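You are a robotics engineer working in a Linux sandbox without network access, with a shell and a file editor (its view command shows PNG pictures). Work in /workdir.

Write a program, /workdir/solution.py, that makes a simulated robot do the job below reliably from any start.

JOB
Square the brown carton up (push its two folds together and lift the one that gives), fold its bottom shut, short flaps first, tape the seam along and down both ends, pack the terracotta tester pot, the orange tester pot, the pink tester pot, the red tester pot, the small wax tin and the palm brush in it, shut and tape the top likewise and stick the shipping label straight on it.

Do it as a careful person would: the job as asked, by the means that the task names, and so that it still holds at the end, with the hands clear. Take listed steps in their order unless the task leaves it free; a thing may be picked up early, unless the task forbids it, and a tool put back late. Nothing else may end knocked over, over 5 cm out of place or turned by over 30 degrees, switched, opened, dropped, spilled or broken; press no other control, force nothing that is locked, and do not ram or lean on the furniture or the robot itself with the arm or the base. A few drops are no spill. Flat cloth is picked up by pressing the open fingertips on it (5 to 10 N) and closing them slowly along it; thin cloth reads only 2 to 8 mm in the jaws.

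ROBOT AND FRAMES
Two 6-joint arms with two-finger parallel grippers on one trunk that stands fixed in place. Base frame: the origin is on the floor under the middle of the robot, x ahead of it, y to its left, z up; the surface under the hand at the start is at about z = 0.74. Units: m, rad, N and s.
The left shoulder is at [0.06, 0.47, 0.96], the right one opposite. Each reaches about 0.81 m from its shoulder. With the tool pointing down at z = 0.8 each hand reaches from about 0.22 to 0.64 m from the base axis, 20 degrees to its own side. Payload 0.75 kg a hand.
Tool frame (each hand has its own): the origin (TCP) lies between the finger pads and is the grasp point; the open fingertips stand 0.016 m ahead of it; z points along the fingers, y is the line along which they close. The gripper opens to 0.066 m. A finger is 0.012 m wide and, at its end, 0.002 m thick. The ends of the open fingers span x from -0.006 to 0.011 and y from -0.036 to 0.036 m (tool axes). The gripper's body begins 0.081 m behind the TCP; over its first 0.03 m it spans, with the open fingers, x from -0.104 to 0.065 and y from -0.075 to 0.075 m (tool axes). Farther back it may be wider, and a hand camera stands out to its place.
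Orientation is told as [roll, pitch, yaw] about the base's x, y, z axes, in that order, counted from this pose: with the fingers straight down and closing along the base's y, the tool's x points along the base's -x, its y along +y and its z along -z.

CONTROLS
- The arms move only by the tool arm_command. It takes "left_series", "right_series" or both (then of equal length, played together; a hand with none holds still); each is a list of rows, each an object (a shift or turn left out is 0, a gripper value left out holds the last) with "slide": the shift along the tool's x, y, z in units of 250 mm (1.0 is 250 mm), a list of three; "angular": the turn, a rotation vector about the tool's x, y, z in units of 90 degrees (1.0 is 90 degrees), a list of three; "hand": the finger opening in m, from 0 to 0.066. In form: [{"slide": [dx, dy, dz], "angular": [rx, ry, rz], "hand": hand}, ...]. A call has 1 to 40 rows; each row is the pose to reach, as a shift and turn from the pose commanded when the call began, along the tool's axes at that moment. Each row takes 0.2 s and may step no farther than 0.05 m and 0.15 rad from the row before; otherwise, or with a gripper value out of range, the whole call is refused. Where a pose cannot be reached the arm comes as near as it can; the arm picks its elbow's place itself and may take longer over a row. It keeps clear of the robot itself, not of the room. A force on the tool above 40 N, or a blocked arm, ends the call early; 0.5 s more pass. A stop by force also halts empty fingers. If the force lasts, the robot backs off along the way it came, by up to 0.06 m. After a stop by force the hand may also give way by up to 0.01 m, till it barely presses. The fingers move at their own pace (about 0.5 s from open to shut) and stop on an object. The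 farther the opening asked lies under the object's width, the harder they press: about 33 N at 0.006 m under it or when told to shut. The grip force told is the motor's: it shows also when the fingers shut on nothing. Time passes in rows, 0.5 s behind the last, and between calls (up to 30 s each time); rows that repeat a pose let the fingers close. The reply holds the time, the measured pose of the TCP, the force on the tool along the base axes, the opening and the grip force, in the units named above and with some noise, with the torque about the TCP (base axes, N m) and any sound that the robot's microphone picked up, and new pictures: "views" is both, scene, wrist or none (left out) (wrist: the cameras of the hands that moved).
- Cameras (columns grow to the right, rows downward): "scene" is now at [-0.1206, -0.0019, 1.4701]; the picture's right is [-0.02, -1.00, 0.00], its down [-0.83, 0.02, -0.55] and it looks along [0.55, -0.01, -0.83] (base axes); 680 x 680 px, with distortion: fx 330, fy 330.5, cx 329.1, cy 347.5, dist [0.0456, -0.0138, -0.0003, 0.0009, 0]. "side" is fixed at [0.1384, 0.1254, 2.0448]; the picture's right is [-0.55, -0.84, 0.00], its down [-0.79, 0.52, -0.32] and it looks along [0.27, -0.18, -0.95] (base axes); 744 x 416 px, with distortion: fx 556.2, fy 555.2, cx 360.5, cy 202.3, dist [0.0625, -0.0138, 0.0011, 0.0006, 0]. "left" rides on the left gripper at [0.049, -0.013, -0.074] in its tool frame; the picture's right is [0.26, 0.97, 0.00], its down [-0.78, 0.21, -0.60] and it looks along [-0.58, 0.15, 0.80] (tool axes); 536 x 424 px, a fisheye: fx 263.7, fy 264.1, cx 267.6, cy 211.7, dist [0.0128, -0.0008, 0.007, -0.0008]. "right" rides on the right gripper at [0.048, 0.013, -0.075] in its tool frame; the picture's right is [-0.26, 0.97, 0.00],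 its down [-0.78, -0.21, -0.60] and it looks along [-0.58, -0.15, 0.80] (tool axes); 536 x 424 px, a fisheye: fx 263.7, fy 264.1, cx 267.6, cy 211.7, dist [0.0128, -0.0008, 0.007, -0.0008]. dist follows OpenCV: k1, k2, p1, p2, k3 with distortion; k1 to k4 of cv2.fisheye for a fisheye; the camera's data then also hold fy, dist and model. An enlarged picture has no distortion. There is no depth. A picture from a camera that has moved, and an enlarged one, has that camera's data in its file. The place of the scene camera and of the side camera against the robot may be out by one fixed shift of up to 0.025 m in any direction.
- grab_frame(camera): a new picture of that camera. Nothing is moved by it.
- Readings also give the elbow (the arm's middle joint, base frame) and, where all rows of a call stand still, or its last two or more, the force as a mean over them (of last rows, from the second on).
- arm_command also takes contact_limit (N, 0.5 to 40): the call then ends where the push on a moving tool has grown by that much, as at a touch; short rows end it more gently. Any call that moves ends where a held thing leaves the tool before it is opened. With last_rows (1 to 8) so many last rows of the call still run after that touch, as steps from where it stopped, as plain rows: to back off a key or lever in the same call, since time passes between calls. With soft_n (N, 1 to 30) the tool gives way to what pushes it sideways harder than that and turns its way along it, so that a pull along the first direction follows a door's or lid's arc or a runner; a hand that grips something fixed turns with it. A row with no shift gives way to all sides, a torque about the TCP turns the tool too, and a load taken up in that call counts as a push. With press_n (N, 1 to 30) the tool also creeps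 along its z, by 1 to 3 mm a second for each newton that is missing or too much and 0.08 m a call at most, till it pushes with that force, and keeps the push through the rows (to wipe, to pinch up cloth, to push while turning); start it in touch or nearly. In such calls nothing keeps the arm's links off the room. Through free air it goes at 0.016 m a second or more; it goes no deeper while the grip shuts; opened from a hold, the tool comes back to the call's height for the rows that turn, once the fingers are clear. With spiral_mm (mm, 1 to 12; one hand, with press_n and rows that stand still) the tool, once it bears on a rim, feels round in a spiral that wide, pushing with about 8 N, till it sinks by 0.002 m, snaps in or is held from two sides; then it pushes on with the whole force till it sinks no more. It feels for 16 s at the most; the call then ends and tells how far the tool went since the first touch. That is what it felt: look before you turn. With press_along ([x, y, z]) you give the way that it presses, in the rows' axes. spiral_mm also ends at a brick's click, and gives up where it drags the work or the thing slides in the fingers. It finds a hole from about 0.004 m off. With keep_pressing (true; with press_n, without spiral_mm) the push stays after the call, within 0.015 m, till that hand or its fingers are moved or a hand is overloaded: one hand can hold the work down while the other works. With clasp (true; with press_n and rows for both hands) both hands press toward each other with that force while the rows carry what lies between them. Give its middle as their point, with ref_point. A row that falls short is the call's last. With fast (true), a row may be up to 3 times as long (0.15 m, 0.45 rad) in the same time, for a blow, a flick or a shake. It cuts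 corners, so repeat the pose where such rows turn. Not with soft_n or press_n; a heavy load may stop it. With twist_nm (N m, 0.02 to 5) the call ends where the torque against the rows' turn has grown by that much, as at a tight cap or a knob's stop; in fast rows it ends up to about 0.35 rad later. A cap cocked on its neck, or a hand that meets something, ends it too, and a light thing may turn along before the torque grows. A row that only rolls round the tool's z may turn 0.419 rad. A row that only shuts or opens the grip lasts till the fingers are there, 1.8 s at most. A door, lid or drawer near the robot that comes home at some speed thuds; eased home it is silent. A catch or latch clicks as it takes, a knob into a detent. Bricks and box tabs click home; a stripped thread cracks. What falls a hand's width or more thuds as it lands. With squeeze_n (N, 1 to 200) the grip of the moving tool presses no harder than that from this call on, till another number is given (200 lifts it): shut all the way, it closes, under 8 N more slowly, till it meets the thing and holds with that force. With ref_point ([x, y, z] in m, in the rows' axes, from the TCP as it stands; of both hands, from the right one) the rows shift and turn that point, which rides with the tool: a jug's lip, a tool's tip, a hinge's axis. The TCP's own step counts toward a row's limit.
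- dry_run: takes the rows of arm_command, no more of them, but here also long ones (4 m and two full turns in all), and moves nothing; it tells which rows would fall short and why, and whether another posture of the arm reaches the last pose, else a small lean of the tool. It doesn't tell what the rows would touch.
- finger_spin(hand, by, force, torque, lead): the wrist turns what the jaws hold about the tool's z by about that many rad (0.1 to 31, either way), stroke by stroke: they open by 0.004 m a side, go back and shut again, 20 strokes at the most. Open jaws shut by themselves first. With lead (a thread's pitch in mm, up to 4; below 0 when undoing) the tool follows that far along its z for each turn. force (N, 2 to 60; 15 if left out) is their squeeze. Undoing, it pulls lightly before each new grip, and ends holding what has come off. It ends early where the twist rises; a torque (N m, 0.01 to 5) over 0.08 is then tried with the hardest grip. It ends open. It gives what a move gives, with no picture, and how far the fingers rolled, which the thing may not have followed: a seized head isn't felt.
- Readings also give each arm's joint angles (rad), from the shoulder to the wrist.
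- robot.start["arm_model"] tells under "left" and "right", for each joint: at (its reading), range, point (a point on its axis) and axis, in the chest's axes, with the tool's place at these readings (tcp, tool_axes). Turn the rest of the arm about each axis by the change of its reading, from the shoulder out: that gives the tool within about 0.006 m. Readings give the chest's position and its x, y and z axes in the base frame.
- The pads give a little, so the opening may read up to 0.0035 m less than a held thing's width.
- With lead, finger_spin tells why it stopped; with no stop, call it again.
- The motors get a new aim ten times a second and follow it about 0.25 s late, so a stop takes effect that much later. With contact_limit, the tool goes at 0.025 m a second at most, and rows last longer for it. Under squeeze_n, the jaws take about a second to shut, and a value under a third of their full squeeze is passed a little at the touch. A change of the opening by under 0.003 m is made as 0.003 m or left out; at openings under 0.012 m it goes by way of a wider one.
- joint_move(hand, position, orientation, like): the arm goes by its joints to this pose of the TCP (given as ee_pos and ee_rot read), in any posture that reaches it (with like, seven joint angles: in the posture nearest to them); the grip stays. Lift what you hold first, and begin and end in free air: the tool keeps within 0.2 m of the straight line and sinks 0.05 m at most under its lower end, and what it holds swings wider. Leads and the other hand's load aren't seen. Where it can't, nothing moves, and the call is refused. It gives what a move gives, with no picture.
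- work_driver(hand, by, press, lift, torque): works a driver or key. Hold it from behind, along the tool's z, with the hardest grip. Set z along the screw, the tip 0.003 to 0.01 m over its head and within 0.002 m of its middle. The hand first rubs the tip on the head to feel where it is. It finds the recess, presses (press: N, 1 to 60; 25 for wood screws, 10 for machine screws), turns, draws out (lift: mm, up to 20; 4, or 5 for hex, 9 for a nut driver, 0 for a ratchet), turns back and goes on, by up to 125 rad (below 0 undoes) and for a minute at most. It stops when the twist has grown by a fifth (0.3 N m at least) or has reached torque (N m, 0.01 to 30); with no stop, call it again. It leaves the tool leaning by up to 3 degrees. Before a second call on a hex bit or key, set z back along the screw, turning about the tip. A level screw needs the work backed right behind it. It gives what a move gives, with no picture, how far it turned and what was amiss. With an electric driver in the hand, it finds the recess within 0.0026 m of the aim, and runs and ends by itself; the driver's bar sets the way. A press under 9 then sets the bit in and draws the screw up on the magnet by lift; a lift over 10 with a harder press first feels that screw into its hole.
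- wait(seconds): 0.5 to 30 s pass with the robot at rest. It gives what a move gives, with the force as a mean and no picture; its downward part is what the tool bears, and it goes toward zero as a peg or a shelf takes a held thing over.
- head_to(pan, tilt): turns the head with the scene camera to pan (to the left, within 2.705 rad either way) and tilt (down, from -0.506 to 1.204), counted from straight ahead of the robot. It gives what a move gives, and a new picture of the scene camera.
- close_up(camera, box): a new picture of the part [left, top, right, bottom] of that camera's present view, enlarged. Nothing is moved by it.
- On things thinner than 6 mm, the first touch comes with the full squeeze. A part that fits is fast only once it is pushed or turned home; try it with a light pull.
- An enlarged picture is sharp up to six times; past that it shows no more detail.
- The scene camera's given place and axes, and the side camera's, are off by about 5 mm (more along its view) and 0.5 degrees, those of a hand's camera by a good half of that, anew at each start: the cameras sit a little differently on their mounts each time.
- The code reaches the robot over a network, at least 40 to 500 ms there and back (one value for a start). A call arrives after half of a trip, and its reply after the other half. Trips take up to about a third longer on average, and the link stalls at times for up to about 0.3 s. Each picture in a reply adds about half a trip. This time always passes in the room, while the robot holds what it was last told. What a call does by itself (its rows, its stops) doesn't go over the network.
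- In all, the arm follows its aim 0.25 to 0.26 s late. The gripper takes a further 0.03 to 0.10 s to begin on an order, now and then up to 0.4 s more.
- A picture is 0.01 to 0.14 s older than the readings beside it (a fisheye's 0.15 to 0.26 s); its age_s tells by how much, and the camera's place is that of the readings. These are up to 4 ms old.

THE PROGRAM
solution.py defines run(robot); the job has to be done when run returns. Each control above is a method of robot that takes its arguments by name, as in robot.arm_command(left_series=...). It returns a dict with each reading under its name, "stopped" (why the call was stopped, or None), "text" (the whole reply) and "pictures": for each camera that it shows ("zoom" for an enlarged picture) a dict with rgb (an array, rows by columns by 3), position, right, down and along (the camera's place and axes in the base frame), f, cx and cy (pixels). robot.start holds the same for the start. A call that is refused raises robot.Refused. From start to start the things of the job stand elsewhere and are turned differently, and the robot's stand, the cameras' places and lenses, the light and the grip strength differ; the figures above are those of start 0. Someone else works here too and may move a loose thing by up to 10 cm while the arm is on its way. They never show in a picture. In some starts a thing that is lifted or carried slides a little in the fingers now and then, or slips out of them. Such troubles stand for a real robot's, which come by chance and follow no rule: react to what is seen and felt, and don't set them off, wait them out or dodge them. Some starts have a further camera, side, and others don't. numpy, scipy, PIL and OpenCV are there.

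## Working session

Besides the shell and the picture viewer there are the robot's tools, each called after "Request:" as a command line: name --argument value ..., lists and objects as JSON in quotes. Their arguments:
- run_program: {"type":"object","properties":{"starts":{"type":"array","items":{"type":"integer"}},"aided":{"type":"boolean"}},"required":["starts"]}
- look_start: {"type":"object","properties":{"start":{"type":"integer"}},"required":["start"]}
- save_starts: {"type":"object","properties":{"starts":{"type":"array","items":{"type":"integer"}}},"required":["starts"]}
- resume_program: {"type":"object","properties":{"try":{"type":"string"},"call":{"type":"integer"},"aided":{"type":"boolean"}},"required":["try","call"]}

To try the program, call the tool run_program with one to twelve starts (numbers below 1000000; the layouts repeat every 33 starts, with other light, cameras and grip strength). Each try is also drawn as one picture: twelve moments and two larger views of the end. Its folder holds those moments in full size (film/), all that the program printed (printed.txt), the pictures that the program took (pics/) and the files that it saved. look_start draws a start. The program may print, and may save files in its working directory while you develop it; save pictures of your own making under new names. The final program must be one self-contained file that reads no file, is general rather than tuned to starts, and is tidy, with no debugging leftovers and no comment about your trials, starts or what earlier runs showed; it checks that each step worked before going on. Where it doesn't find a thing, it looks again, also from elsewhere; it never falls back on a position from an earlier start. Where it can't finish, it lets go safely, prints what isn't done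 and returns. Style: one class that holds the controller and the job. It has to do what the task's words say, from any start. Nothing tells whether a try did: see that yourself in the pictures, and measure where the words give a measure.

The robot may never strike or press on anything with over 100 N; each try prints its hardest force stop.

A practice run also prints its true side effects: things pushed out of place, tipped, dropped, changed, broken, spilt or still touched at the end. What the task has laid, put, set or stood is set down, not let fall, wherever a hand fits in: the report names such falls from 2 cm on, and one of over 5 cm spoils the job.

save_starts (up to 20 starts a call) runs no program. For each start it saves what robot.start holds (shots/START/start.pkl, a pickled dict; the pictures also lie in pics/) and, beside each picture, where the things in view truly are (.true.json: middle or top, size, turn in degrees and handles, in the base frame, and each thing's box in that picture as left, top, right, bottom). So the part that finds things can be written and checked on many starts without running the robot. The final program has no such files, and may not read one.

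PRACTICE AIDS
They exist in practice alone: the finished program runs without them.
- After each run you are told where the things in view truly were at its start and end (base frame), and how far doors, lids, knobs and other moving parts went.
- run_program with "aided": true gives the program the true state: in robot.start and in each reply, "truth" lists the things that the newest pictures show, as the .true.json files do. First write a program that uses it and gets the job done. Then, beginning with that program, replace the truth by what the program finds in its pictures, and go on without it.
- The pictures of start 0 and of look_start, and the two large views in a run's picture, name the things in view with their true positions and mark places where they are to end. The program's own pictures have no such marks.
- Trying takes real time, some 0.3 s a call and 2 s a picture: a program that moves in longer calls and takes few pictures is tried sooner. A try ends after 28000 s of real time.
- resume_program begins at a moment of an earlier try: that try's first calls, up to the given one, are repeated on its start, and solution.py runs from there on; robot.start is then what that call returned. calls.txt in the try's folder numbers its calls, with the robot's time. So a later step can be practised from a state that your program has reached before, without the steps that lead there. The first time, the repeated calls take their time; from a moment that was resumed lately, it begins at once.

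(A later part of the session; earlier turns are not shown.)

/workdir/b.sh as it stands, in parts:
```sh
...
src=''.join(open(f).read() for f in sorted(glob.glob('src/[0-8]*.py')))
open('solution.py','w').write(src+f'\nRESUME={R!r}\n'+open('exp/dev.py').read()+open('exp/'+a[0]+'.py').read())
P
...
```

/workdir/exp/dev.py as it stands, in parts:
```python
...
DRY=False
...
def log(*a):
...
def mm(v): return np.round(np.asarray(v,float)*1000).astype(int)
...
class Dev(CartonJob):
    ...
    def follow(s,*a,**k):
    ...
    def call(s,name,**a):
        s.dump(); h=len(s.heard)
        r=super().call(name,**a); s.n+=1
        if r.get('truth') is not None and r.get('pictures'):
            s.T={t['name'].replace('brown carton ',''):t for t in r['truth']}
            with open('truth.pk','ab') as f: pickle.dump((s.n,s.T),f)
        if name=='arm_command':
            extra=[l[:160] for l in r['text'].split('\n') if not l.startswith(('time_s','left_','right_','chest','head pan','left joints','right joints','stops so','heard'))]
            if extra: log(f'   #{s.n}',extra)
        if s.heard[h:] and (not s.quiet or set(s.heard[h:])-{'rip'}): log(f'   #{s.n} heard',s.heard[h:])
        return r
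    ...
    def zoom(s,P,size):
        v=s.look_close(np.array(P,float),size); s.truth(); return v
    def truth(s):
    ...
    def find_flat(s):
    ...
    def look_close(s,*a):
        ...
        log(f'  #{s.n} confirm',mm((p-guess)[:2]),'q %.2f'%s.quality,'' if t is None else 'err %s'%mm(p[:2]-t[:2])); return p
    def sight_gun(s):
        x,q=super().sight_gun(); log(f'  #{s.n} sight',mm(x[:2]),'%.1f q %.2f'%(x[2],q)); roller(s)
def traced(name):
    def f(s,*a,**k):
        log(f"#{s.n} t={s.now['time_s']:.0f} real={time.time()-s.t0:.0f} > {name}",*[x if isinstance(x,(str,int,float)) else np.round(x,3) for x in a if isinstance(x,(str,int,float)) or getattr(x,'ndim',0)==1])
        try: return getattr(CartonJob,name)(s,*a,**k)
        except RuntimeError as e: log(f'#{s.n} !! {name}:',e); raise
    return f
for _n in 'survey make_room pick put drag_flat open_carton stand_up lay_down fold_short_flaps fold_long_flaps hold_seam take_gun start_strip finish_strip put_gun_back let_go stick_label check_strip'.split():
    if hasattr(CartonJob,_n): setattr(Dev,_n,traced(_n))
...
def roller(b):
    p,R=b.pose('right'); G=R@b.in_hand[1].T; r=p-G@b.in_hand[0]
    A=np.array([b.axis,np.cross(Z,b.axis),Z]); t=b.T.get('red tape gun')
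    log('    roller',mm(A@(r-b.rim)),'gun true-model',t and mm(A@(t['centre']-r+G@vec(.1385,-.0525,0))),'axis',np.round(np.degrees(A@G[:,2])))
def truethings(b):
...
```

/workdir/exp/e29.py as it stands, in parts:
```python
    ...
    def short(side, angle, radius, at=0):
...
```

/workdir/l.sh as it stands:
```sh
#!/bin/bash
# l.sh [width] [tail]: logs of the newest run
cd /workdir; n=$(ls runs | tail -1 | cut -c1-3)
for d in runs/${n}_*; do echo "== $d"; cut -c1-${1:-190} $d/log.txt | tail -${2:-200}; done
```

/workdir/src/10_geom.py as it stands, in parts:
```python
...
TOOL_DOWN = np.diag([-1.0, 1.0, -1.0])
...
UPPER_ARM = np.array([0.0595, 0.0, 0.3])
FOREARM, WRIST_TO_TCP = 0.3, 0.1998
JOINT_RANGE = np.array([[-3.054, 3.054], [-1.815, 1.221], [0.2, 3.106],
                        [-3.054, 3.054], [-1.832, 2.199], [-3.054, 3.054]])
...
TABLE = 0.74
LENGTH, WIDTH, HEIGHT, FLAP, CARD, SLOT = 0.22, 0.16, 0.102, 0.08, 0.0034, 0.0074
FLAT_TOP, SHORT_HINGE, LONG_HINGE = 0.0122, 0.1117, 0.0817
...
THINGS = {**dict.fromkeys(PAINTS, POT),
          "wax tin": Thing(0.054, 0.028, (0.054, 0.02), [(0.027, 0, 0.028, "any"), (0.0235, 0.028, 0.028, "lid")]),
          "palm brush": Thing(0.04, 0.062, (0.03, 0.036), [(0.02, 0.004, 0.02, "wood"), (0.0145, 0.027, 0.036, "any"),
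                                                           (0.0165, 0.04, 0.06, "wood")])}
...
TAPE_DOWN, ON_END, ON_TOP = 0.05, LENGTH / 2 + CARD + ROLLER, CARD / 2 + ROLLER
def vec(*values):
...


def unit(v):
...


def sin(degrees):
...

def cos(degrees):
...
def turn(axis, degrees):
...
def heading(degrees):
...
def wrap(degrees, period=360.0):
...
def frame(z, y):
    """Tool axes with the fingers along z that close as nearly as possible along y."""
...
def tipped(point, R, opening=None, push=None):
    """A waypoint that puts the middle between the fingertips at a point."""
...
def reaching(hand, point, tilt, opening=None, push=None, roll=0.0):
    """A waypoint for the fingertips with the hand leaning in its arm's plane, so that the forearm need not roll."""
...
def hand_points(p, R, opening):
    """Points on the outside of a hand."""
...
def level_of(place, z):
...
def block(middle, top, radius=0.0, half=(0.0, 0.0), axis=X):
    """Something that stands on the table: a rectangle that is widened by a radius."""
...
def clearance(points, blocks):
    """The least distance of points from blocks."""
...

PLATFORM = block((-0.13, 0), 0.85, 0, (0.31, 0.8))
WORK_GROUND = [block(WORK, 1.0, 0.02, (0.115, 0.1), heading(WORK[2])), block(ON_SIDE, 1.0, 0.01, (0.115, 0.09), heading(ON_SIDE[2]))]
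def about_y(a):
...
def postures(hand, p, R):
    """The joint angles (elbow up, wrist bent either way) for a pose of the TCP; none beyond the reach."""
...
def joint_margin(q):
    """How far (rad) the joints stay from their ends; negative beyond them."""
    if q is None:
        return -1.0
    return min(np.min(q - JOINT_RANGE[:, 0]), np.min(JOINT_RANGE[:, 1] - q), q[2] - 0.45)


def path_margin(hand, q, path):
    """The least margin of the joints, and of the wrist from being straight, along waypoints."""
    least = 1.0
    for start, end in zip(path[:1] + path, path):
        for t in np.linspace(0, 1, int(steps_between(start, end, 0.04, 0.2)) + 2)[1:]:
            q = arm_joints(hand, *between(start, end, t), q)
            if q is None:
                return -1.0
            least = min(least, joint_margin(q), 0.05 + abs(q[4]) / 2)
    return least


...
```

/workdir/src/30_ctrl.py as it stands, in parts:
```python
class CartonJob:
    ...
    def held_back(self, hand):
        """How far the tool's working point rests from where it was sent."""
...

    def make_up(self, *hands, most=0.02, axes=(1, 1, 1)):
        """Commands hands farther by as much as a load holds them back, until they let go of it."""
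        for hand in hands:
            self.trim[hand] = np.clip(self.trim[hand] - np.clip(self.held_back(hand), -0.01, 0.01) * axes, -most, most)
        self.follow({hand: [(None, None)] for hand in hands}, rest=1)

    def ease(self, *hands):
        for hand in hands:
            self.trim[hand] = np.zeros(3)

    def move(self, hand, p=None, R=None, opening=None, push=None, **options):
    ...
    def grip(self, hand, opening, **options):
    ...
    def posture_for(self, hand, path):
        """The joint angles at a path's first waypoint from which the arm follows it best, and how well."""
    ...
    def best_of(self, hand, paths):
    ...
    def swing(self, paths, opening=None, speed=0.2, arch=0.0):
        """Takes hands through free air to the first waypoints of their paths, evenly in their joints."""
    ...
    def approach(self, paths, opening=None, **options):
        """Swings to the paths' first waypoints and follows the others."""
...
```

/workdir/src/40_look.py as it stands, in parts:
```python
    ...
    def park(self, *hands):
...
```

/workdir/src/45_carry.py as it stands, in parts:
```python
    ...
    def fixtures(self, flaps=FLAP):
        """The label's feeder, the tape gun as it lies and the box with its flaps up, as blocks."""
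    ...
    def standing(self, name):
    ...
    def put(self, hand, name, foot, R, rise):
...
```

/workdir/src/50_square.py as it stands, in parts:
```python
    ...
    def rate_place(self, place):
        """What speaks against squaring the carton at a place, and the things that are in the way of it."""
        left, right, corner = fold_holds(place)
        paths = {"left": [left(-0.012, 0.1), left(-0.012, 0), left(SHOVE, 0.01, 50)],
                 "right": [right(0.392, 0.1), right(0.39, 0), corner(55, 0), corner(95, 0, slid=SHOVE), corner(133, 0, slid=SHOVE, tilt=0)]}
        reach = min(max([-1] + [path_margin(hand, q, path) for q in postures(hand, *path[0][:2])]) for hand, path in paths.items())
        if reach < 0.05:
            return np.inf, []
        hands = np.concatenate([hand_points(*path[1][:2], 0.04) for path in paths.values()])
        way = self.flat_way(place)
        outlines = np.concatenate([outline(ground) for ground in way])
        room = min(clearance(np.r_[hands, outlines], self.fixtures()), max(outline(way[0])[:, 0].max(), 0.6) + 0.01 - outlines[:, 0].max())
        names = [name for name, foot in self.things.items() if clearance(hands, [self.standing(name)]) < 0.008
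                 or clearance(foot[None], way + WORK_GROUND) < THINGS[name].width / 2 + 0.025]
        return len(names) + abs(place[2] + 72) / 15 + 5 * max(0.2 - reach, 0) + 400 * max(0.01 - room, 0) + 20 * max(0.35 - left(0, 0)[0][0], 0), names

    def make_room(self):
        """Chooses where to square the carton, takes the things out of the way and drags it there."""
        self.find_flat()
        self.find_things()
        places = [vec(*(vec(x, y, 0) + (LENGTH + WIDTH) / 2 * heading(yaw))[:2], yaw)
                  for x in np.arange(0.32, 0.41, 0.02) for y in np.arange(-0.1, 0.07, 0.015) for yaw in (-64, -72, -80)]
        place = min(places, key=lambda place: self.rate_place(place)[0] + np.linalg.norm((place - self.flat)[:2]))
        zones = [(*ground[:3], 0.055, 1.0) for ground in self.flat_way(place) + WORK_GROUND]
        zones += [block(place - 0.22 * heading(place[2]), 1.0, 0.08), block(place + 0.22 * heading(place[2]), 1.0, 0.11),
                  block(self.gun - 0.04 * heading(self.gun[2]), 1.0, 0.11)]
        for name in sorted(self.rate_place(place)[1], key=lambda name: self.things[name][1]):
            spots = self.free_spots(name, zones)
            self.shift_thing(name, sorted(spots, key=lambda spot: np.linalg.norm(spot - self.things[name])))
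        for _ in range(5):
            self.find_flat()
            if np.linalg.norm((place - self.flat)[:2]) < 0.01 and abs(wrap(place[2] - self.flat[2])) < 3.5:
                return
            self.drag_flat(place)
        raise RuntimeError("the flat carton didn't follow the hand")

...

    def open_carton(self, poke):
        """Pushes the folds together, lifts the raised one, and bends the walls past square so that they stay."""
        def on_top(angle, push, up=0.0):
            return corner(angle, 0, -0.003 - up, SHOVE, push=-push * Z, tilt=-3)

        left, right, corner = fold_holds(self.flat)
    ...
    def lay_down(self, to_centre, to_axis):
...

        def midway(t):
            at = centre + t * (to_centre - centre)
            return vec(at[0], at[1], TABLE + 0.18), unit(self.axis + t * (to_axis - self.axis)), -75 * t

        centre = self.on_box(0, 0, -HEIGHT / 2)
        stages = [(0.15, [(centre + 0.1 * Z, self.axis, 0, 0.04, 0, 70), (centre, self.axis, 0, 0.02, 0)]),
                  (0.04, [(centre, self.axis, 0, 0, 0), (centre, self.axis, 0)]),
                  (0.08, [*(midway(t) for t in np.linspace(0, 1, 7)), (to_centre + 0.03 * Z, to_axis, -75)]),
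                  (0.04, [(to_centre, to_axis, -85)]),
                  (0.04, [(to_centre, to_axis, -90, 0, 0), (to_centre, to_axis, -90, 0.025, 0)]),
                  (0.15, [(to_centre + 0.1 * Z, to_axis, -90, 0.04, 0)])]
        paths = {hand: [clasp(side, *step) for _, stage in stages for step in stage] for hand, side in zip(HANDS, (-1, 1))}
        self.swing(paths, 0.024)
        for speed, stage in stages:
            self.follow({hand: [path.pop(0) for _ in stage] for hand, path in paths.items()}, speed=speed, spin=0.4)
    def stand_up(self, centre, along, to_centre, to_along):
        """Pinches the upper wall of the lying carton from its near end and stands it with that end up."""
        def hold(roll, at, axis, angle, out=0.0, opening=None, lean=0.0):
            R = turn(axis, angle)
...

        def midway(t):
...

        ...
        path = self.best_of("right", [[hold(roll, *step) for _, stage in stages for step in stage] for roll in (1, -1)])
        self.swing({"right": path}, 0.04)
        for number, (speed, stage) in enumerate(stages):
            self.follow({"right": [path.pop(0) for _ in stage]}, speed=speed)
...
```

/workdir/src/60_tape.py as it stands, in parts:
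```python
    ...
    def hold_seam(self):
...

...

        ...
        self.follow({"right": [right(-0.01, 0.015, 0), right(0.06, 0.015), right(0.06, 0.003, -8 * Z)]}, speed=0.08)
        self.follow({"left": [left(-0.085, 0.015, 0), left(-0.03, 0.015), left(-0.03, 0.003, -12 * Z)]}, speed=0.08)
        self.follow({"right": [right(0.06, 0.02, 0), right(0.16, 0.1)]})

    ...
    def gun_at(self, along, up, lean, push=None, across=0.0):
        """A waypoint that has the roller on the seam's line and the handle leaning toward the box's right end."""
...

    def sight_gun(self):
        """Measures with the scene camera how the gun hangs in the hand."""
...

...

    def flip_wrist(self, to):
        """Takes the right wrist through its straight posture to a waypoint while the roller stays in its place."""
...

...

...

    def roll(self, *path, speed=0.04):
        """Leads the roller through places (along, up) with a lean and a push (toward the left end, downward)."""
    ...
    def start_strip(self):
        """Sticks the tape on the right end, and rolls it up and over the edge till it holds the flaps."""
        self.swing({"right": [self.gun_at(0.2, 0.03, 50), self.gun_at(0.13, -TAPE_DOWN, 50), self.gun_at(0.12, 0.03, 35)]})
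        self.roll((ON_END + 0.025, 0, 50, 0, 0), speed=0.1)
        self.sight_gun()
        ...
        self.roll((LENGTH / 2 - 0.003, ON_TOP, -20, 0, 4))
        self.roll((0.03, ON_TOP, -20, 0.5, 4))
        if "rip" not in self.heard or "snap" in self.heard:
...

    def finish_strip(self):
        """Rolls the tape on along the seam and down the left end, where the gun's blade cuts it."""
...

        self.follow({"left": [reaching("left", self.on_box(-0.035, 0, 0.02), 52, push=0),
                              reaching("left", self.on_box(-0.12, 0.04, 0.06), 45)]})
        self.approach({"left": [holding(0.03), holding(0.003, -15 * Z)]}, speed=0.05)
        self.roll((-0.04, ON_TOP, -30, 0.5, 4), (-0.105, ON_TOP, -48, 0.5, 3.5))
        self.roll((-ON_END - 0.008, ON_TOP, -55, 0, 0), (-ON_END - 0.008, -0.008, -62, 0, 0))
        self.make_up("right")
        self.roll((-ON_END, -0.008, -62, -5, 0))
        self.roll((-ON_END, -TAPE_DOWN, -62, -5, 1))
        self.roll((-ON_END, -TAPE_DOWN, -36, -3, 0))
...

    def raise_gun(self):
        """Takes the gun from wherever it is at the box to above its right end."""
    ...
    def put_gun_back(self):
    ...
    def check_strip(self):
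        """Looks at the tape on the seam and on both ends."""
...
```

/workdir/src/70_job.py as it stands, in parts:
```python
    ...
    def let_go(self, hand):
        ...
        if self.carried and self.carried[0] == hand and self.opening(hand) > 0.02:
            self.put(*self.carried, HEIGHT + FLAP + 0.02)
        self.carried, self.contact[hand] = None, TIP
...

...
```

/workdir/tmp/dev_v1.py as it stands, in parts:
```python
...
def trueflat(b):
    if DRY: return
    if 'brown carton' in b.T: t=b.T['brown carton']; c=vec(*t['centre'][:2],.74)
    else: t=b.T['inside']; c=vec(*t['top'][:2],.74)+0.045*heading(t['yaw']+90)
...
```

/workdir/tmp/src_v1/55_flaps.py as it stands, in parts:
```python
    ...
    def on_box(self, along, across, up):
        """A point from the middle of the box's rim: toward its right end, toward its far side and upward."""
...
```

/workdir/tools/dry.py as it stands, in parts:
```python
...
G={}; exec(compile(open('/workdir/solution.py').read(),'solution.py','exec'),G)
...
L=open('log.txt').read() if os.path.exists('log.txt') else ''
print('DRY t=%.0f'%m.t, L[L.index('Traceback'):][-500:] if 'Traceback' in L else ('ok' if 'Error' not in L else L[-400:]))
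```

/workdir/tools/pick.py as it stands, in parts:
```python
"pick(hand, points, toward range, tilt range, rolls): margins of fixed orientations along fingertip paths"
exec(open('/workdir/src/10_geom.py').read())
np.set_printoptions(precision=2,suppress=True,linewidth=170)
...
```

```bash
cd /workdir; python3 - <<'P'
s=open('src/10_geom.py').read()
s=s.replace('''    """How far (rad) the joints stay from their ends; negative beyond them."""
    if q is None:
        return -1.0
    return min(np.min(q - JOINT_RANGE[:, 0]), np.min(JOINT_RANGE[:, 1] - q), q[2] - 0.45)
''','''    """How far (rad) the joints stay from their ends, and the wrist from the arm's own base; negative beyond them."""
    if q is None:
        return -1.0
    wrist = about_y(q[1]) @ (UPPER_ARM + FOREARM * about_y(q[2])[:, 2])
    return min(np.min(q - JOINT_RANGE[:, 0]), np.min(JOINT_RANGE[:, 1] - q), q[2] - 0.3, 4 * (np.linalg.norm(wrist) - 0.135))
''').replace("least = min(least, joint_margin(q), 0.05 + abs(q[4]) / 2)","least = min(least, joint_margin(q), q[2] - 0.52, 0.05 + abs(q[4]) / 2)")
s=s.replace('"""The least margin of the joints, and of the wrist from being straight, along waypoints."""','"""The least margin of the joints, and of the elbow and the wrist from being straight, along waypoints."""')
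s=s.replace('''PLATFORM = block(''','''def wall_hold(roll, centre, axis, angle=0.0, out=0.0, opening=None, lean=0.0):
    """A waypoint for pinching the upper wall of the lying carton from its near end, with the carton turned up by an angle."""
    R = turn(axis, angle)
    inward, top = R @ np.cross(Z, axis), R @ Z
    spot = centre + top * (WIDTH + CARD) / 2 - inward * (HEIGHT / 2 - 0.01 + out) + axis * out * np.tan(np.radians(lean))
    return tipped(spot, frame(inward * cos(lean) - axis * sin(lean), roll * top), opening)


PLATFORM = block(''')
open('src/10_geom.py','w').write(s)

s=open('src/50_square.py').read()
a=s.index('        for _ in range(5):\n            self.find_flat()'); b=s.index('    def open_carton(')
s=s[:a]+'''        self.move_flat(place)

    def move_flat(self, place):
        """Drags and turns the flat carton by turns, so that it keeps to the straight way."""
        start, angle = self.flat, wrap(place[2] - self.flat[2])
        for _ in range(16):
            self.find_flat()
            left = wrap(place[2] - self.flat[2])
            behind = np.clip((abs(left) - 16) / max(abs(angle), 1), 0, 1)
            shift = level_of(place + behind * (start - place) - self.flat, 0)
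            if np.linalg.norm(shift) > (0.03 if abs(left) > 3 else 0.008):
                self.drag_flat(shift)
            elif abs(left) > 3:
                self.turn_flat(np.clip(left, -16, 16))
            else:
                return
            self.park("right")
        raise RuntimeError("the flat carton didn't follow the hand")

    def drag_flat(self, shift):
        """The right fingertips press on the flat carton's middle and slide it."""
        def right(t, up, push=None):
            return tipped(level_of(self.flat, TABLE + FLAT_TOP + up) + t * shift, TOOL_DOWN, 0.01, push)

        self.approach({"right": [right(0, 0.1), right(0, 0.01)]}, 0.01)
        self.follow({"right": [right(0, 0, -6 * Z), right(0, 0, 2.5 * unit(shift) - 6 * Z), right(1, 0), right(1, 0),
                               right(1, 0, -6 * Z), right(1, 0.01, 0), right(1, 0.06)]}, speed=0.05)

    def turn_flat(self, angle):
        """The right fingertips push the flat carton's edge near one end, so that it turns about a point near the other."""
        def pushes(end, tilt):
            side, axes = -end * np.sign(angle), turn(Z, self.flat[2])
            pivot = level_of(self.flat, TABLE) - end * 0.09 * axes[:, 0]
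            return [reaching("right", pivot + turn(Z, t * angle) @ axes @ vec(end * 0.23, side * (HEIGHT / 2 + FLAP + gap), up), tilt, 0.0)
                    for t, gap, up in ((0, 0.022, 0.1), (0, 0.02, 0.002), (0, 0.004, 0.002), (0.5, 0.004, 0.002),
                                       (1, 0.004, 0.002), (1, 0.015, 0.003), (1, 0.018, 0.06))]

        def rating(path):
            points = np.concatenate([hand_points(*waypoint[:2], 0.0) for waypoint in path[1:5]])
            room = clearance(points, [PLATFORM] + self.fixtures() + [self.standing(name) for name in self.things])
            return min(self.posture_for("right", path)[0], 5 * room, 0.63 - path[1][0][0], 0.1)

        path = max((pushes(end, tilt) for tilt in (5, 20, 35) for end in (1, -1)), key=rating)
        self.approach({"right": path[:2]}, 0.0, speed=0.1)
        self.follow({"right": path[2:]}, speed=0.05)

'''+s[b:]
a=s.index('        def hold(roll, at, axis, angle'); b=s.index('        self.swing({"right": path}, 0.04)')
s=s[:a]+'''        def midway(t):
            at = centre + t * (to_centre - centre)
            return vec(at[0], at[1], TABLE + 0.17), unit(along + t * (to_along - along)), -90 * t

        def stages(lean):
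            return [(0.15, [(centre + 0.1 * Z, along, 0, 0.115, 0.04, lean), (centre, along, 0, 0.11, 0.04, lean)]),
                    (0.08, [(centre, along, 0, 0.04, 0.04, lean / 2), (centre, along)]),
                    (0.1, [*(midway(t) for t in np.linspace(0, 1, 7)), (to_centre + 0.015 * Z, to_along, -90)]),
                    (0.03, [(to_centre, to_along, -90)]),
                    (0.1, [(to_centre, to_along, -90, 0.05, 0.03, 15), (to_centre, to_along, -90, 0.11, 0.03, 28)])]

        path = self.best_of("right", [[wall_hold(roll, *step) for _, stage in stages(lean) for step in stage]
                                      for lean in (0, -10, -20) for roll in (1, -1)])
'''+s[b:]
s=s.replace("for number, (speed, stage) in enumerate(stages):","for number, (speed, stage) in enumerate(stages(0)):")
s=s.replace('''        reach = min(max([-1] + [path_margin(hand, q, path) for q in postures(hand, *path[0][:2])]) for hand, path in paths.items())
''','''        pinch = [wall_hold(1, level_of(place + 0.03 * heading(place[2]), TABLE + WIDTH / 2), heading(place[2]), 0, 0.02)]
        reach = min(max([-1] + [path_margin(hand, q, path) for q in postures(hand, *path[0][:2])])
                    for hand, path in [*paths.items(), ("right", pinch)])
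''')
open('src/50_square.py','w').write(s)
s=open('src/70_job.py').read()
s=s.replace("self.put(*self.carried, HEIGHT + FLAP + 0.02)","self.put(*self.carried, max(self.aim[hand][0][2] - TABLE - THINGS[self.carried[1]].grip[1], 0.03))")
open('src/70_job.py','w').write(s)
s=open('exp/dev.py').read()
s=s.replace("pick put drag_flat","pick drag_flat turn_flat").replace("'survey make_room pick","'pick")
s=s.replace("if isinstance(x,(str,int,float)) else np.round(x,3)","if isinstance(x,(str,int)) else np.round(x,3)")
open('exp/dev.py','w').write(s)
P
cat tools/plan.py; time python3 tools/plan.py 2>&1 | cut -c1-150 | tail -24
```

```text
exec(open('/workdir/tools/lib.py').read())
Ls=pickle.load(open('/workdir/tmp/layouts.pk','rb'))
def job(s):
    b=CartonJob.__new__(CartonJob); L=Ls[s]
    b.flat,b.gun,b.label,b.things=L['flat'],L['gun'],L['label'],dict(L['things']); b.rim=None; b.packed=[]
    b.q={h:postures(h,*PARKED[h])[0] for h in HANDS}
    return b
if __name__=='__main__':
  for s in Ls:
    b=job(s); t=time.time()
    places = [vec(*(vec(x, y, 0) + (LENGTH + WIDTH) / 2 * heading(yaw))[:2], yaw)
                  for x in np.arange(0.32, 0.41, 0.02) for y in np.arange(-0.1, 0.07, 0.015) for yaw in (-64, -72, -80)]
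    place = min(places, key=lambda place: b.rate_place(place)[0] + np.linalg.norm((place - b.flat)[:2]))
    r,n=b.rate_place(place)
    print(s,np.round(b.flat,2),'->',np.round(place,2),'%.1f'%r,[k[:3] for k in n],'gun',np.round(b.gun,2),'%.0fs'%(time.time()-t),flush=True)
0 [   0.54   -0.26 -100.  ] -> [  0.37  -0.23 -80.  ] 6.2 ['ter', 'pin', 'red', 'wax', 'pal'] gun [ 0.42 -0.56 -8.15] 1s
1 [  0.42  -0.28 -86.  ] -> [  0.4   -0.21 -72.  ] 2.5 ['ter', 'pal'] gun [ 0.52 -0.61 27.53] 1s
2 [ 0.47 -0.29 -8.  ] -> [  0.35  -0.18 -80.  ] 4.2 ['ter', 'pin', 'pal'] gun [  0.41  -0.62 -11.82] 1s
3 [  0.44  -0.28 -60.  ] -> [  0.46  -0.19 -72.  ] 2.1 ['pin', 'pal'] gun [  0.41  -0.59 -11.37] 1s
4 [   0.46   -0.22 -130.  ] -> [  0.4   -0.19 -72.  ] 0.5 [] gun [ 0.51 -0.54  6.99] 1s
5 [  0.42  -0.24 -89.  ] -> [  0.4   -0.22 -72.  ] 1.6 ['pal'] gun [ 0.51 -0.54 -1.5 ] 1s
6 [  0.39  -0.2  -78.  ] -> [  0.35  -0.2  -80.  ] 1.2 [] gun [ 0.45 -0.55  2.56] 1s
7 [  0.51  -0.22 -97.  ] -> [  0.44  -0.22 -72.  ] 1.4 ['pal'] gun [ 0.42 -0.63  9.87] 1s
8 [  0.43  -0.26 -87.  ] -> [  0.4   -0.12 -72.  ] 3.4 ['ter', 'pin', 'red'] gun [ 0.45 -0.52 10.73] 1s
9 [  0.4   -0.17 -90.  ] -> [  0.35  -0.2  -80.  ] 1.2 [] gun [ 0.43 -0.48  2.62] 1s
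10 [  0.4   -0.32 -92.  ] -> [  0.41  -0.2  -80.  ] 5.5 ['ter', 'pin', 'red', 'wax', 'pal'] gun [ 0.48 -0.63 -0.23] 1s
11 [  0.43  -0.24 -90.  ] -> [  0.38  -0.18 -72.  ] 3.9 ['ter', 'red', 'wax'] gun [ 0.43 -0.58 10.37] 1s
12 [  0.47  -0.25 -51.  ] -> [  0.42  -0.22 -72.  ] 2.2 ['ter', 'pal'] gun [ 0.48 -0.6  -0.86] 1s
13 [   0.44   -0.3  -103.  ] -> [  0.43  -0.23 -80.  ] 3.2 ['red', 'pal'] gun [ 0.45 -0.66 -9.51] 1s
14 [  0.46  -0.26 -69.  ] -> [  0.35  -0.18 -80.  ] 3.2 ['pin', 'pal'] gun [ 0.44 -0.54  3.67] 1s
15 [  0.42  -0.14 -84.  ] -> [  0.4   -0.18 -72.  ] 0.5 [] gun [ 0.5  -0.52  0.11] 1s
16 [  0.42  -0.2  -74.  ] -> [  0.41  -0.2  -80.  ] 0.5 [] gun [ 0.49 -0.52 13.65] 1s
17 [  0.48  -0.18 -90.  ] -> [  0.39  -0.21 -80.  ] 1.5 ['ter'] gun [ 0.48 -0.54  9.95] 1s
18 [  0.48  -0.14 -73.  ] -> [  0.39  -0.26 -80.  ] 1.2 [] gun [ 0.57 -0.46  0.42] 1s
19 [  0.43  -0.24 -90.  ] -> [  0.39  -0.2  -80.  ] 2.5 ['pin', 'pal'] gun [ 0.43 -0.58 10.03] 1s
20 [  0.41  -0.18 -65.  ] -> [  0.39  -0.21 -80.  ] 0.5 [] gun [ 0.5  -0.51 -5.88] 1s
21 [   0.39   -0.24 -110.  ] -> [  0.41  -0.21 -80.  ] 2.7 ['pin', 'pal'] gun [ 0.46 -0.59 -7.8 ] 1s
22 [  0.48  -0.08 -90.  ] -> [  0.39  -0.14 -80.  ] 1.5 ['pin'] gun [ 0.47 -0.43  9.81] 1s
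real	0m30.682s
user	0m30.705s
sys	0m0.063s
```

```bash
cd /workdir; cat > exp/e60.py <<'P'
def script(b):
    b.rolling=True; b.watch=(b.on_box(0,0,.02),.45)
    b.start_strip(); b.finish_strip(); b.rolling=False; b.watch=None
    b.raise_gun(); b.put_gun_back(); log(b.check_strip())
P
python3 - <<'P'
s=open('/workdir/exp/dev.py').read()
s=s.replace("    log('    roller',mm(A@(r-b.rim)),'gun true-model',t and mm(A@(t['centre']-r+G@vec(.1385,-.0525,0))),'axis',np.round(np.degrees(A@G[:,2])))",
"    c=b.T.get('brown carton'); log(f'    #{b.n} roller',mm(A@(r-b.rim)),'true-model',t and mm(A@(t['centre']-r+G@vec(.1385,-.0525,0))),'F',np.round(A@b.now['right_force']).astype(int),'box',c and mm(A@(c['centre']-b.rim))[:2],[round(v['now']) for k,v in b.T.items() if k.endswith('flap') and 'now' in v],*b.heard[-1:],len(b.heard))")
s=s.replace("v=s.look_close(np.array(P,float),size); s.truth(); return v","v=s.look_close(np.array(P,float),size); s.rolling or s.truth(); return v")
s=s.replace("        x,q=super().sight_gun(); log","        if DRY: return\n        x,q=super().sight_gun(); log")
s=s.replace("        r=super().call(name,**a); s.n+=1\n","        r=super().call(name,**a); s.n+=1\n        if DRY: s.heard.append('rip')\n")
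open('/workdir/exp/dev.py','w').write(s)
s=open('/workdir/tools/dry.py').read()
s=s.replace("""L[L.index('Traceback'):][-500:] if 'Traceback' in L else ('ok' if 'Error' not in L else L[-400:]))""","""'ok' if 'Error' not in L else L[-330:])""")
open('/workdir/tools/dry.py','w').write(s)
P
./b.sh e60 84_4 186
```

```text
runs/084_start4 186
DRY #211: hands 2 mm apart [('left', [-113, -21, -118]), ('right', [14, -52, -36])]
DRY t=122 oksolution.py:1501: RuntimeWarning: invalid value encountered in divide
  warm = (tone[..., 0] - tone[..., 2]) / tone.sum(axis=-1)
```

```bash
cd /workdir; sed -i 's/self.roll((0.03, ON_TOP, -20, 0.5, 4))/self.roll((0.065, ON_TOP, -20, 0.5, 4))/; s/self.roll((-0.04, ON_TOP, -30, 0.5, 4), (-0.105/self.roll((0.02, ON_TOP, -22, 0.5, 4), (-0.04, ON_TOP, -30, 0.5, 4), (-0.105/' src/60_tape.py; ./b.sh e60 84_4 186 2>&1 | head -5
```

```text
runs/084_start4 186
solution.py:1501: RuntimeWarning: invalid value encountered in divide
  warm = (tone[..., 0] - tone[..., 2]) / tone.sum(axis=-1)
DRY #211: hands 24 mm apart [('left', [-113, -21, -100]), ('right', [9, -54, -44])]
DRY t=122 ok
```

Request:
resume_program --try "084_start4" --call 186 --aided true

```text
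start 4: the program ran to its end; ended at 486 s after 18 calls; force stops 0; side effects: kit carton back bottom is still touched; kit carton front bottom is still touched; kit gun is still touched; picture: runs/085_start4/film.png
truly, at the start (base frame, m): terracotta tester pot middle [0.456, 0.105, 0.766], turned -129.0 degrees; brown carton inside top [0.481, -0.133, 0.823], turned -130.0 degrees; orange tester pot middle [0.364, 0.097, 0.766], turned 123.0 degrees; pink tester pot middle [0.471, 0.18, 0.766], turned 92.0 degrees; red tester pot middle [0.384, 0.18, 0.766], turned 179.0 degrees; small wax tin middle [0.573, 0.18, 0.754], turned 83.0 degrees; palm brush middle [0.558, 0.081, 0.771], turned -86.0 degrees; shipping label middle [0.672, 0.127, 0.815], turned -72.0 degrees; brown carton back bottom flap middle [0.343, -0.226, 0.751], turned to 0.0 degrees (shut 90.0, open 0.0); brown carton right bottom flap middle [0.327, -0.252, 0.745], turned to -0.0 degrees (shut 90.0, open 0.0); brown carton front bottom flap middle [0.445, -0.103, 0.742], turned to 0.0 degrees (shut 90.0, open 0.0); brown carton left bottom flap middle [0.467, -0.082, 0.748], turned to 0.0 degrees (shut 90.0, open 0.0); brown carton back wall middle [0.414, -0.285, 0.751], turned to 178.0 degrees (shut 90.0, open 0.0); brown carton left wall middle [0.535, -0.138, 0.748], turned to 2.0 degrees (shut 90.0, open 0.0); brown carton back top flap middle [0.484, -0.343, 0.751], turned to 0.0 degrees (shut 90.0, open 0.0); brown carton front top flap middle [0.586, -0.22, 0.742], turned to 0.0 degrees (shut 90.0, open 0.0)
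truly, at the end (base frame, m): brown carton middle [0.323, -0.225, 0.871], turned -59.0 degrees; terracotta tester pot middle [0.456, 0.104, 0.766], turned -130.0 degrees; brown carton inside top [0.393, -0.183, 0.916], turned -59.0 degrees; orange tester pot middle [0.364, 0.097, 0.766], turned 123.0 degrees; pink tester pot middle [0.471, 0.18, 0.766], turned 92.0 degrees; red tester pot middle [0.384, 0.18, 0.766], turned 179.0 degrees; small wax tin middle [0.573, 0.18, 0.754], turned 83.0 degrees; palm brush middle [0.558, 0.081, 0.771], turned -86.0 degrees; shipping label middle [0.672, 0.127, 0.815], turned -72.0 degrees; brown carton left bottom flap middle [0.356, -0.124, 0.918], turned to 90.0 degrees (shut 90.0, open 0.0); brown carton back bottom flap middle [0.43, -0.165, 0.922], turned to 90.3 degrees (shut 90.0, open 0.0); brown carton front bottom flap middle [0.358, -0.204, 0.922], turned to 90.3 degrees (shut 90.0, open 0.0); red tape gun middle [0.452, -0.28, 1.097], turned -59.0 degrees; brown carton left wall middle [0.336, -0.089, 0.871], turned to 88.4 degrees (shut 90.0, open 0.0); brown carton back wall middle [0.465, -0.144, 0.871], turned to 91.6 degrees (shut 90.0, open 0.0); brown carton right bottom flap middle [0.432, -0.245, 0.918], turned to 90.0 degrees (shut 90.0, open 0.0)
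truly, parts that move: brown carton back bottom flap turns from 90 (shut) to 0 (open) degrees: 0 at the start, 0 to 90.3 on the way, 90.3 at the end; brown carton right bottom flap turns from 90 (shut) to 0 (open) degrees: -0 at the start, -0 to 102.4 on the way, 90 at the end; brown carton front bottom flap turns from 90 (shut) to 0 (open) degrees: 0 at the start, -0.6 to 90.3 on the way, 90.3 at the end; brown carton left bottom flap turns from 90 (shut) to 0 (open) degrees: 0 at the start, 0 to 105.1 on the way, 90 at the end; brown carton back wall turns from 90 (shut) to 0 (open) degrees: 178 at the start, 45.2 to 178 on the way, 91.6 at the end; brown carton left wall turns from 90 (shut) to 0 (open) degrees: 2 at the start, 2 to 134.8 on the way, 88.4 at the end; brown carton back top flap turns from 90 (shut) to 0 (open) degrees: 0 at the start, 0 to 2.3 on the way, 1.2 at the end; brown carton front top flap turns from 90 (shut) to 0 (open) degrees: 0 at the start, -4.6 to 0.6 on the way, -0 at the end
```

```bash
cd /workdir; ./l.sh 165 60
```

```text
== runs/085_start4
#186 t=452 real=0 > start_strip
    #191 roller [150  -2  -7] true-model [-1  5  4] F [10  8 -5] box [ -2 -78] [90, 90, 90, 90] 0
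  #192 sight [-5 -2] 0.1 q 0.77
    #192 roller [145  -2  -9] true-model [4 5 7] F [10  8 -5] box [ -2 -78] [90, 90, 90, 90] 0
    #194 roller [138  -2 -56] true-model [4 5 6] F [ 3  1 -1] box [ -2 -78] [90, 90, 90, 90] 0
    #196 roller [135   1 -51] true-model [5 4 6] F [  0   0 -10] box [ -2 -78] [90, 90, 90, 90] 0
    #198 roller [123   1 -47] true-model [6 4 6] F [13  7 -7] box [ -2 -78] [90, 90, 90, 90] rip 1
    #200 roller [113   5   9] true-model [5 5 6] F [ 2  0 -7] box [ -3 -78] [90, 90, 90, 90] rip 3
    #202 roller [120   1  28] true-model [4 4 8] F [ 0  1 -9] box [ -3 -78] [90, 90, 90, 90] rip 3
#204 !! start_strip: the tape gun isn't in the hand as it should be
line 1750, in run line 1784, in script line 1446, in start_strip line 1739, in sight_gun line 1407, in sight_gun RuntimeError: the tape gun isn't in the hand as it s
end #204 t=486 real=79
```

```bash
cd /workdir; python3 tools/m.py last -k zoom -c 4 -s 380 | tail -1
```

```text
runs/085_start4 8
```

View /workdir/tmp/m.png

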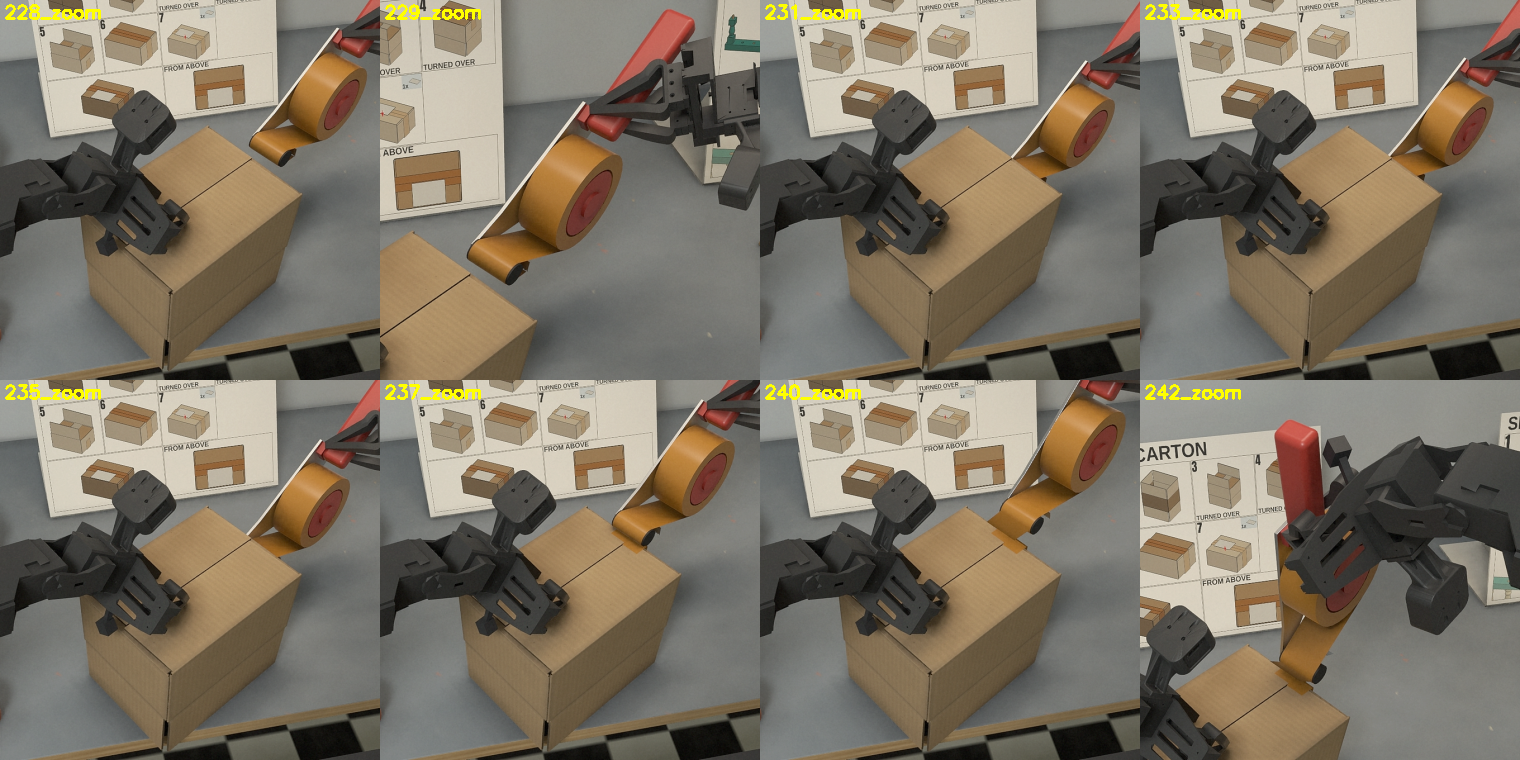

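```bash
cd /workdir; python3 - <<'P'
s=open('src/60_tape.py').read()
a=s.index('    def sight_gun(self):'); b=s.index('    def flip_wrist(')
s=s[:a]+s[b:]
a=s.index('        self.roll((ON_END + 0.025, 0, 50, 0, 0), speed=0.1)'); b=s.index('        self.roll((0.065, ON_TOP, -20')
s=s[:a]+'''        self.roll((ON_END + 0.025, 0, 50, 0, 0), (ON_END + 0.015, -TAPE_DOWN, 50, 0, 0), speed=0.08)
        self.make_up("right")
        self.heard.clear()
        self.roll((ON_END, -TAPE_DOWN, 50, 3, 0))
        self.feel("right", -self.axis)
        self.roll((ON_END, -0.008, 45, 3, 0))
        self.ease("right")
        self.roll((ON_END, 0.008, 42, 0, 0), (ON_END - 0.004, ON_TOP + 0.014, 35, 0, 0))
        self.flip_wrist(self.gun_at(ON_END - 0.008, ON_TOP + 0.014, -20))
        self.roll((LENGTH / 2 - 0.003, ON_TOP + 0.012, -20, 0, 0))
        self.make_up("right")
        self.roll((LENGTH / 2 - 0.005, ON_TOP, -20, 0, 4))
        self.feel("right", -Z)
'''+s[b:]
s=s.replace('''        self.roll((-ON_END, -0.008, -62, -5, 0))
''','''        self.roll((-ON_END, -0.008, -62, -4, 0))
        self.feel("right", self.axis)
''')
open('src/60_tape.py','w').write(s)
s=open('src/30_ctrl.py').read()
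s=s.replace('''    def ease(self, *hands):''','''    def feel(self, hand, way):
        """Commands a pushing hand on, or back, to where the surface turns out to be."""
        trim = self.trim[hand]
        for _ in range(3):
            step = trim + way * np.clip(self.held_back(hand) @ way, -0.015, 0.015) - self.trim[hand]
            if np.linalg.norm(step) < 0.002:
                break
            self.trim[hand] = self.trim[hand] + step
            self.follow({hand: [(None, None)]}, rest=1)

    def ease(self, *hands):''')
s=s.replace('''    def make_up(self, *hands, most=0.02, axes=(1, 1, 1)):
        """Commands hands farther by as much as a load holds them back, until they let go of it."""
        for hand in hands:
            self.trim[hand] = np.clip(self.trim[hand] - np.clip(self.held_back(hand), -0.01, 0.01) * axes, -most, most)
        self.follow({hand: [(None, None)] for hand in hands}, rest=1)
''','''    def make_up(self, hand):
        """From now on commands a hand farther by as much as it rests short."""
        self.trim[hand] = np.clip(self.trim[hand] - np.clip(self.held_back(hand), -0.01, 0.01), -0.02, 0.02)
        self.follow({hand: [(None, None)]}, rest=1)
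''').replace('''    def ease(self, *hands):
        for hand in hands:
            self.trim[hand] = np.zeros(3)
''','''    def ease(self, hand):
        self.trim[hand] = np.zeros(3)
''')
open('src/30_ctrl.py','w').write(s)
s=open('exp/dev.py').read()
a=s.index('    def sight_gun(s):'); b=s.index('def traced(name):'); s=s[:a]+s[b:]
open('exp/dev.py','w').write(s)
P
./b.sh e60 84_4 186 2>&1 | grep DRY
```

```text
DRY #215: hands 17 mm apart [('left', [-113, -21, -100]), ('right', [18, -57, -51])]
DRY t=126 ok
```

```bash
cd /workdir; sed -i 's/left(-0.03, 0.015), left(-0.03, 0.003, -12 \* Z)/left(-0.04, 0.015), left(-0.04, 0.003, -12 * Z)/; s/self.on_box(-0.035, 0, 0.02), 52/self.on_box(-0.045, 0, 0.02), 52/' src/60_tape.py; ./b.sh e60 84_4 186 >/dev/null 2>&1; echo
```

```text
(no output)
```

Request:
resume_program --try "084_start4" --call 186 --aided true

```text
start 4: the program ran to its end; ended at 597 s after 75 calls; force stops 0; side effects: none; picture: runs/086_start4/film.png
truly, at the start (base frame, m): terracotta tester pot middle [0.456, 0.105, 0.766], turned -129.0 degrees; brown carton inside top [0.481, -0.133, 0.823], turned -130.0 degrees; orange tester pot middle [0.364, 0.097, 0.766], turned 123.0 degrees; pink tester pot middle [0.471, 0.18, 0.766], turned 92.0 degrees; red tester pot middle [0.384, 0.18, 0.766], turned 179.0 degrees; small wax tin middle [0.573, 0.18, 0.754], turned 83.0 degrees; palm brush middle [0.558, 0.081, 0.771], turned -86.0 degrees; shipping label middle [0.672, 0.127, 0.815], turned -72.0 degrees; brown carton back bottom flap middle [0.343, -0.226, 0.751], turned to 0.0 degrees (shut 90.0, open 0.0); brown carton right bottom flap middle [0.327, -0.252, 0.745], turned to -0.0 degrees (shut 90.0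, open 0.0); brown carton front bottom flap middle [0.445, -0.103, 0.742], turned to 0.0 degrees (shut 90.0, open 0.0); brown carton left bottom flap middle [0.467, -0.082, 0.748], turned to 0.0 degrees (shut 90.0, open 0.0); brown carton back wall middle [0.414, -0.285, 0.751], turned to 178.0 degrees (shut 90.0, open 0.0); brown carton left wall middle [0.535, -0.138, 0.748], turned to 2.0 degrees (shut 90.0, open 0.0); brown carton back top flap middle [0.484, -0.343, 0.751], turned to 0.0 degrees (shut 90.0, open 0.0); brown carton front top flap middle [0.586, -0.22, 0.742], turned to 0.0 degrees (shut 90.0, open 0.0)
truly, at the end (base frame, m): brown carton middle [0.325, -0.227, 0.871], turned -58.0 degrees; terracotta tester pot middle [0.456, 0.104, 0.766], turned -130.0 degrees; brown carton inside top [0.394, -0.184, 0.916], turned -58.0 degrees; orange tester pot middle [0.364, 0.097, 0.766], turned 123.0 degrees; pink tester pot middle [0.471, 0.18, 0.766], turned 92.0 degrees; red tester pot middle [0.384, 0.18, 0.766], turned 179.0 degrees; small wax tin middle [0.573, 0.18, 0.754], turned 83.0 degrees; palm brush middle [0.558, 0.081, 0.771], turned -86.0 degrees; shipping label middle [0.672, 0.127, 0.815], turned -72.0 degrees; brown carton right wall middle [0.454, -0.281, 0.871], turned to 88.2 degrees (shut 90.0, open 0.0); brown carton right bottom flap middle [0.434, -0.246, 0.918], turned to 90.0 degrees (shut 90.0, open 0.0); brown carton front bottom flap middle [0.359, -0.206, 0.922], turned to 90.2 degrees (shut 90.0, open 0.0); spindle middle [0.415, -0.765, 0.808], turned -90.0 degrees; brown carton right top flap middle [0.454, -0.281, 0.784], turned to 0.0 degrees (shut 90.0, open 0.0); brown carton front top flap middle [0.325, -0.227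, 0.78], turned to -0.1 degrees (shut 90.0, open 0.0); red tape gun middle [0.552, -0.519, 0.769], turned 7.0 degrees
truly, parts that move: brown carton back bottom flap turns from 90 (shut) to 0 (open) degrees: 0 at the start, 0 to 90.3 on the way, 90.3 at the end; brown carton right bottom flap turns from 90 (shut) to 0 (open) degrees: -0 at the start, -0 to 90 on the way, 90 at the end; brown carton front bottom flap turns from 90 (shut) to 0 (open) degrees: 0 at the start, 0 to 90.3 on the way, 90.2 at the end; brown carton left bottom flap turns from 90 (shut) to 0 (open) degrees: 0 at the start, 0 to 90 on the way, 90 at the end; brown carton back wall turns from 90 (shut) to 0 (open) degrees: 178 at the start, 91.8 to 178 on the way, 91.8 at the end; brown carton left wall turns from 90 (shut) to 0 (open) degrees: 2 at the start, 2 to 88.2 on the way, 88.2 at the end; brown carton back top flap turns from 90 (shut) to 0 (open) degrees: 0 at the start, 0 to 0 on the way, 0 at the end; brown carton front top flap turns from 90 (shut) to 0 (open) degrees: 0 at the start, -0.1 to 0 on the way, -0.1 at the end
```

```bash
cd /workdir; ./l.sh 165 60 | sed 's/\[90, 90, 90, 90\]//'
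```

```text
== runs/086_start4
#186 t=452 real=0 > start_strip
    #191 roller [140  -2 -56] true-model [-1  4  5] F [2 1 0] box [ -2 -78]  0
    #193 roller [140   0 -49] true-model [0 5 4] F [  0  -1 -10] box [ -2 -78]  0
    #195 roller [128   1 -45] true-model [0 5 4] F [15  7 -6] box [ -2 -78]  rip 1
    #197 roller [128   0 -45] true-model [0 5 4] F [-4 -6 -4] box [ -2 -78]  rip 1
    #199 roller [128   2  -3] true-model [0 4 4] F [  5  -1 -10] box [ -2 -78]  rip 2
    #201 roller [120  -3  22] true-model [-1  4  4] F [  0   1 -10] box [ -2 -78]  rip 2
    #204 roller [105  -2  21] true-model [-7  3  0] F [ 2  0 -1] box [ -2 -78]  rip 2
    #206 roller [109  -3  23] true-model [-7  4  2] F [  0  -8 -10] box [ -2 -78]  rip 2
    #208 roller [102   0  15] true-model [-6  3  1] F [0 4 9] box [ -2 -78]  rip 3
    #210 roller [57 -2 15] true-model [-7  3  2] F [ 3 -5  2] box [ -2 -78]  rip 4
#210 t=492 real=67 > finish_strip
    #218 roller [-112  -10    2] true-model [-7  0  3] F [10 -5  1] box [ -2 -78]  rip 9
    #220 roller [-132    0  -11] true-model [-8 -2 -7] F [13 -7 -5] box [ -2 -78]  rip 9
    #222 roller [-133    0   -8] true-model [-8 -2 -8] F [13 -6 -5] box [ -2 -78]  rip 9
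    #224 roller [-114    4   -2] true-model [-8 -2 -8] F [-18   9  -5] box [  0 -77]  rip 10
    #226 roller [-108    2    0] true-model [ -9  -3 -10] F [-18   8  -4] box [  0 -77]  rip 10
    #228 roller [-107    2    0] true-model [-9 -3 -9] F [-19   9  -4] box [  0 -77]  rip 11
    #230 roller [-106   -1  -45] true-model [ -9  -2 -10] F [-8  0  1] box [  0 -77]  rip 12
   #231 heard ['snap']
    #232 roller [-99   6 -39] true-model [-12  -3  -7] F [-13   7  -4] box [  0 -77]  snap 13
    #234 roller [47  1 83] true-model [-10   2  -2] F [-4  8  1] box [  0 -77]  snap 13
#242 t=554 real=145 > put_gun_back
#253 t=580 real=169 > check_strip
[np.float64(0.625), np.float64(1.0), np.float64(1.0)]
end #261 t=596 real=180
```

```bash
cd /workdir; python3 - <<'P'
import cv2,numpy as np,glob
d='runs/086_start4/pics/'
z=sorted(glob.glob(d+'*zoom.png')); r=sorted(glob.glob(d+'*right.png'))
ims=[cv2.resize(cv2.imread(z[-1]),(480,480)),cv2.resize(cv2.imread(r[-1]),(607,480)),cv2.resize(cv2.imread(z[-5]),(480,480))]
cv2.imwrite('tmp/m.png',(255*(np.hstack(ims)/255)**.8).astype(np.uint8))
P
```

```text
(no output)
```

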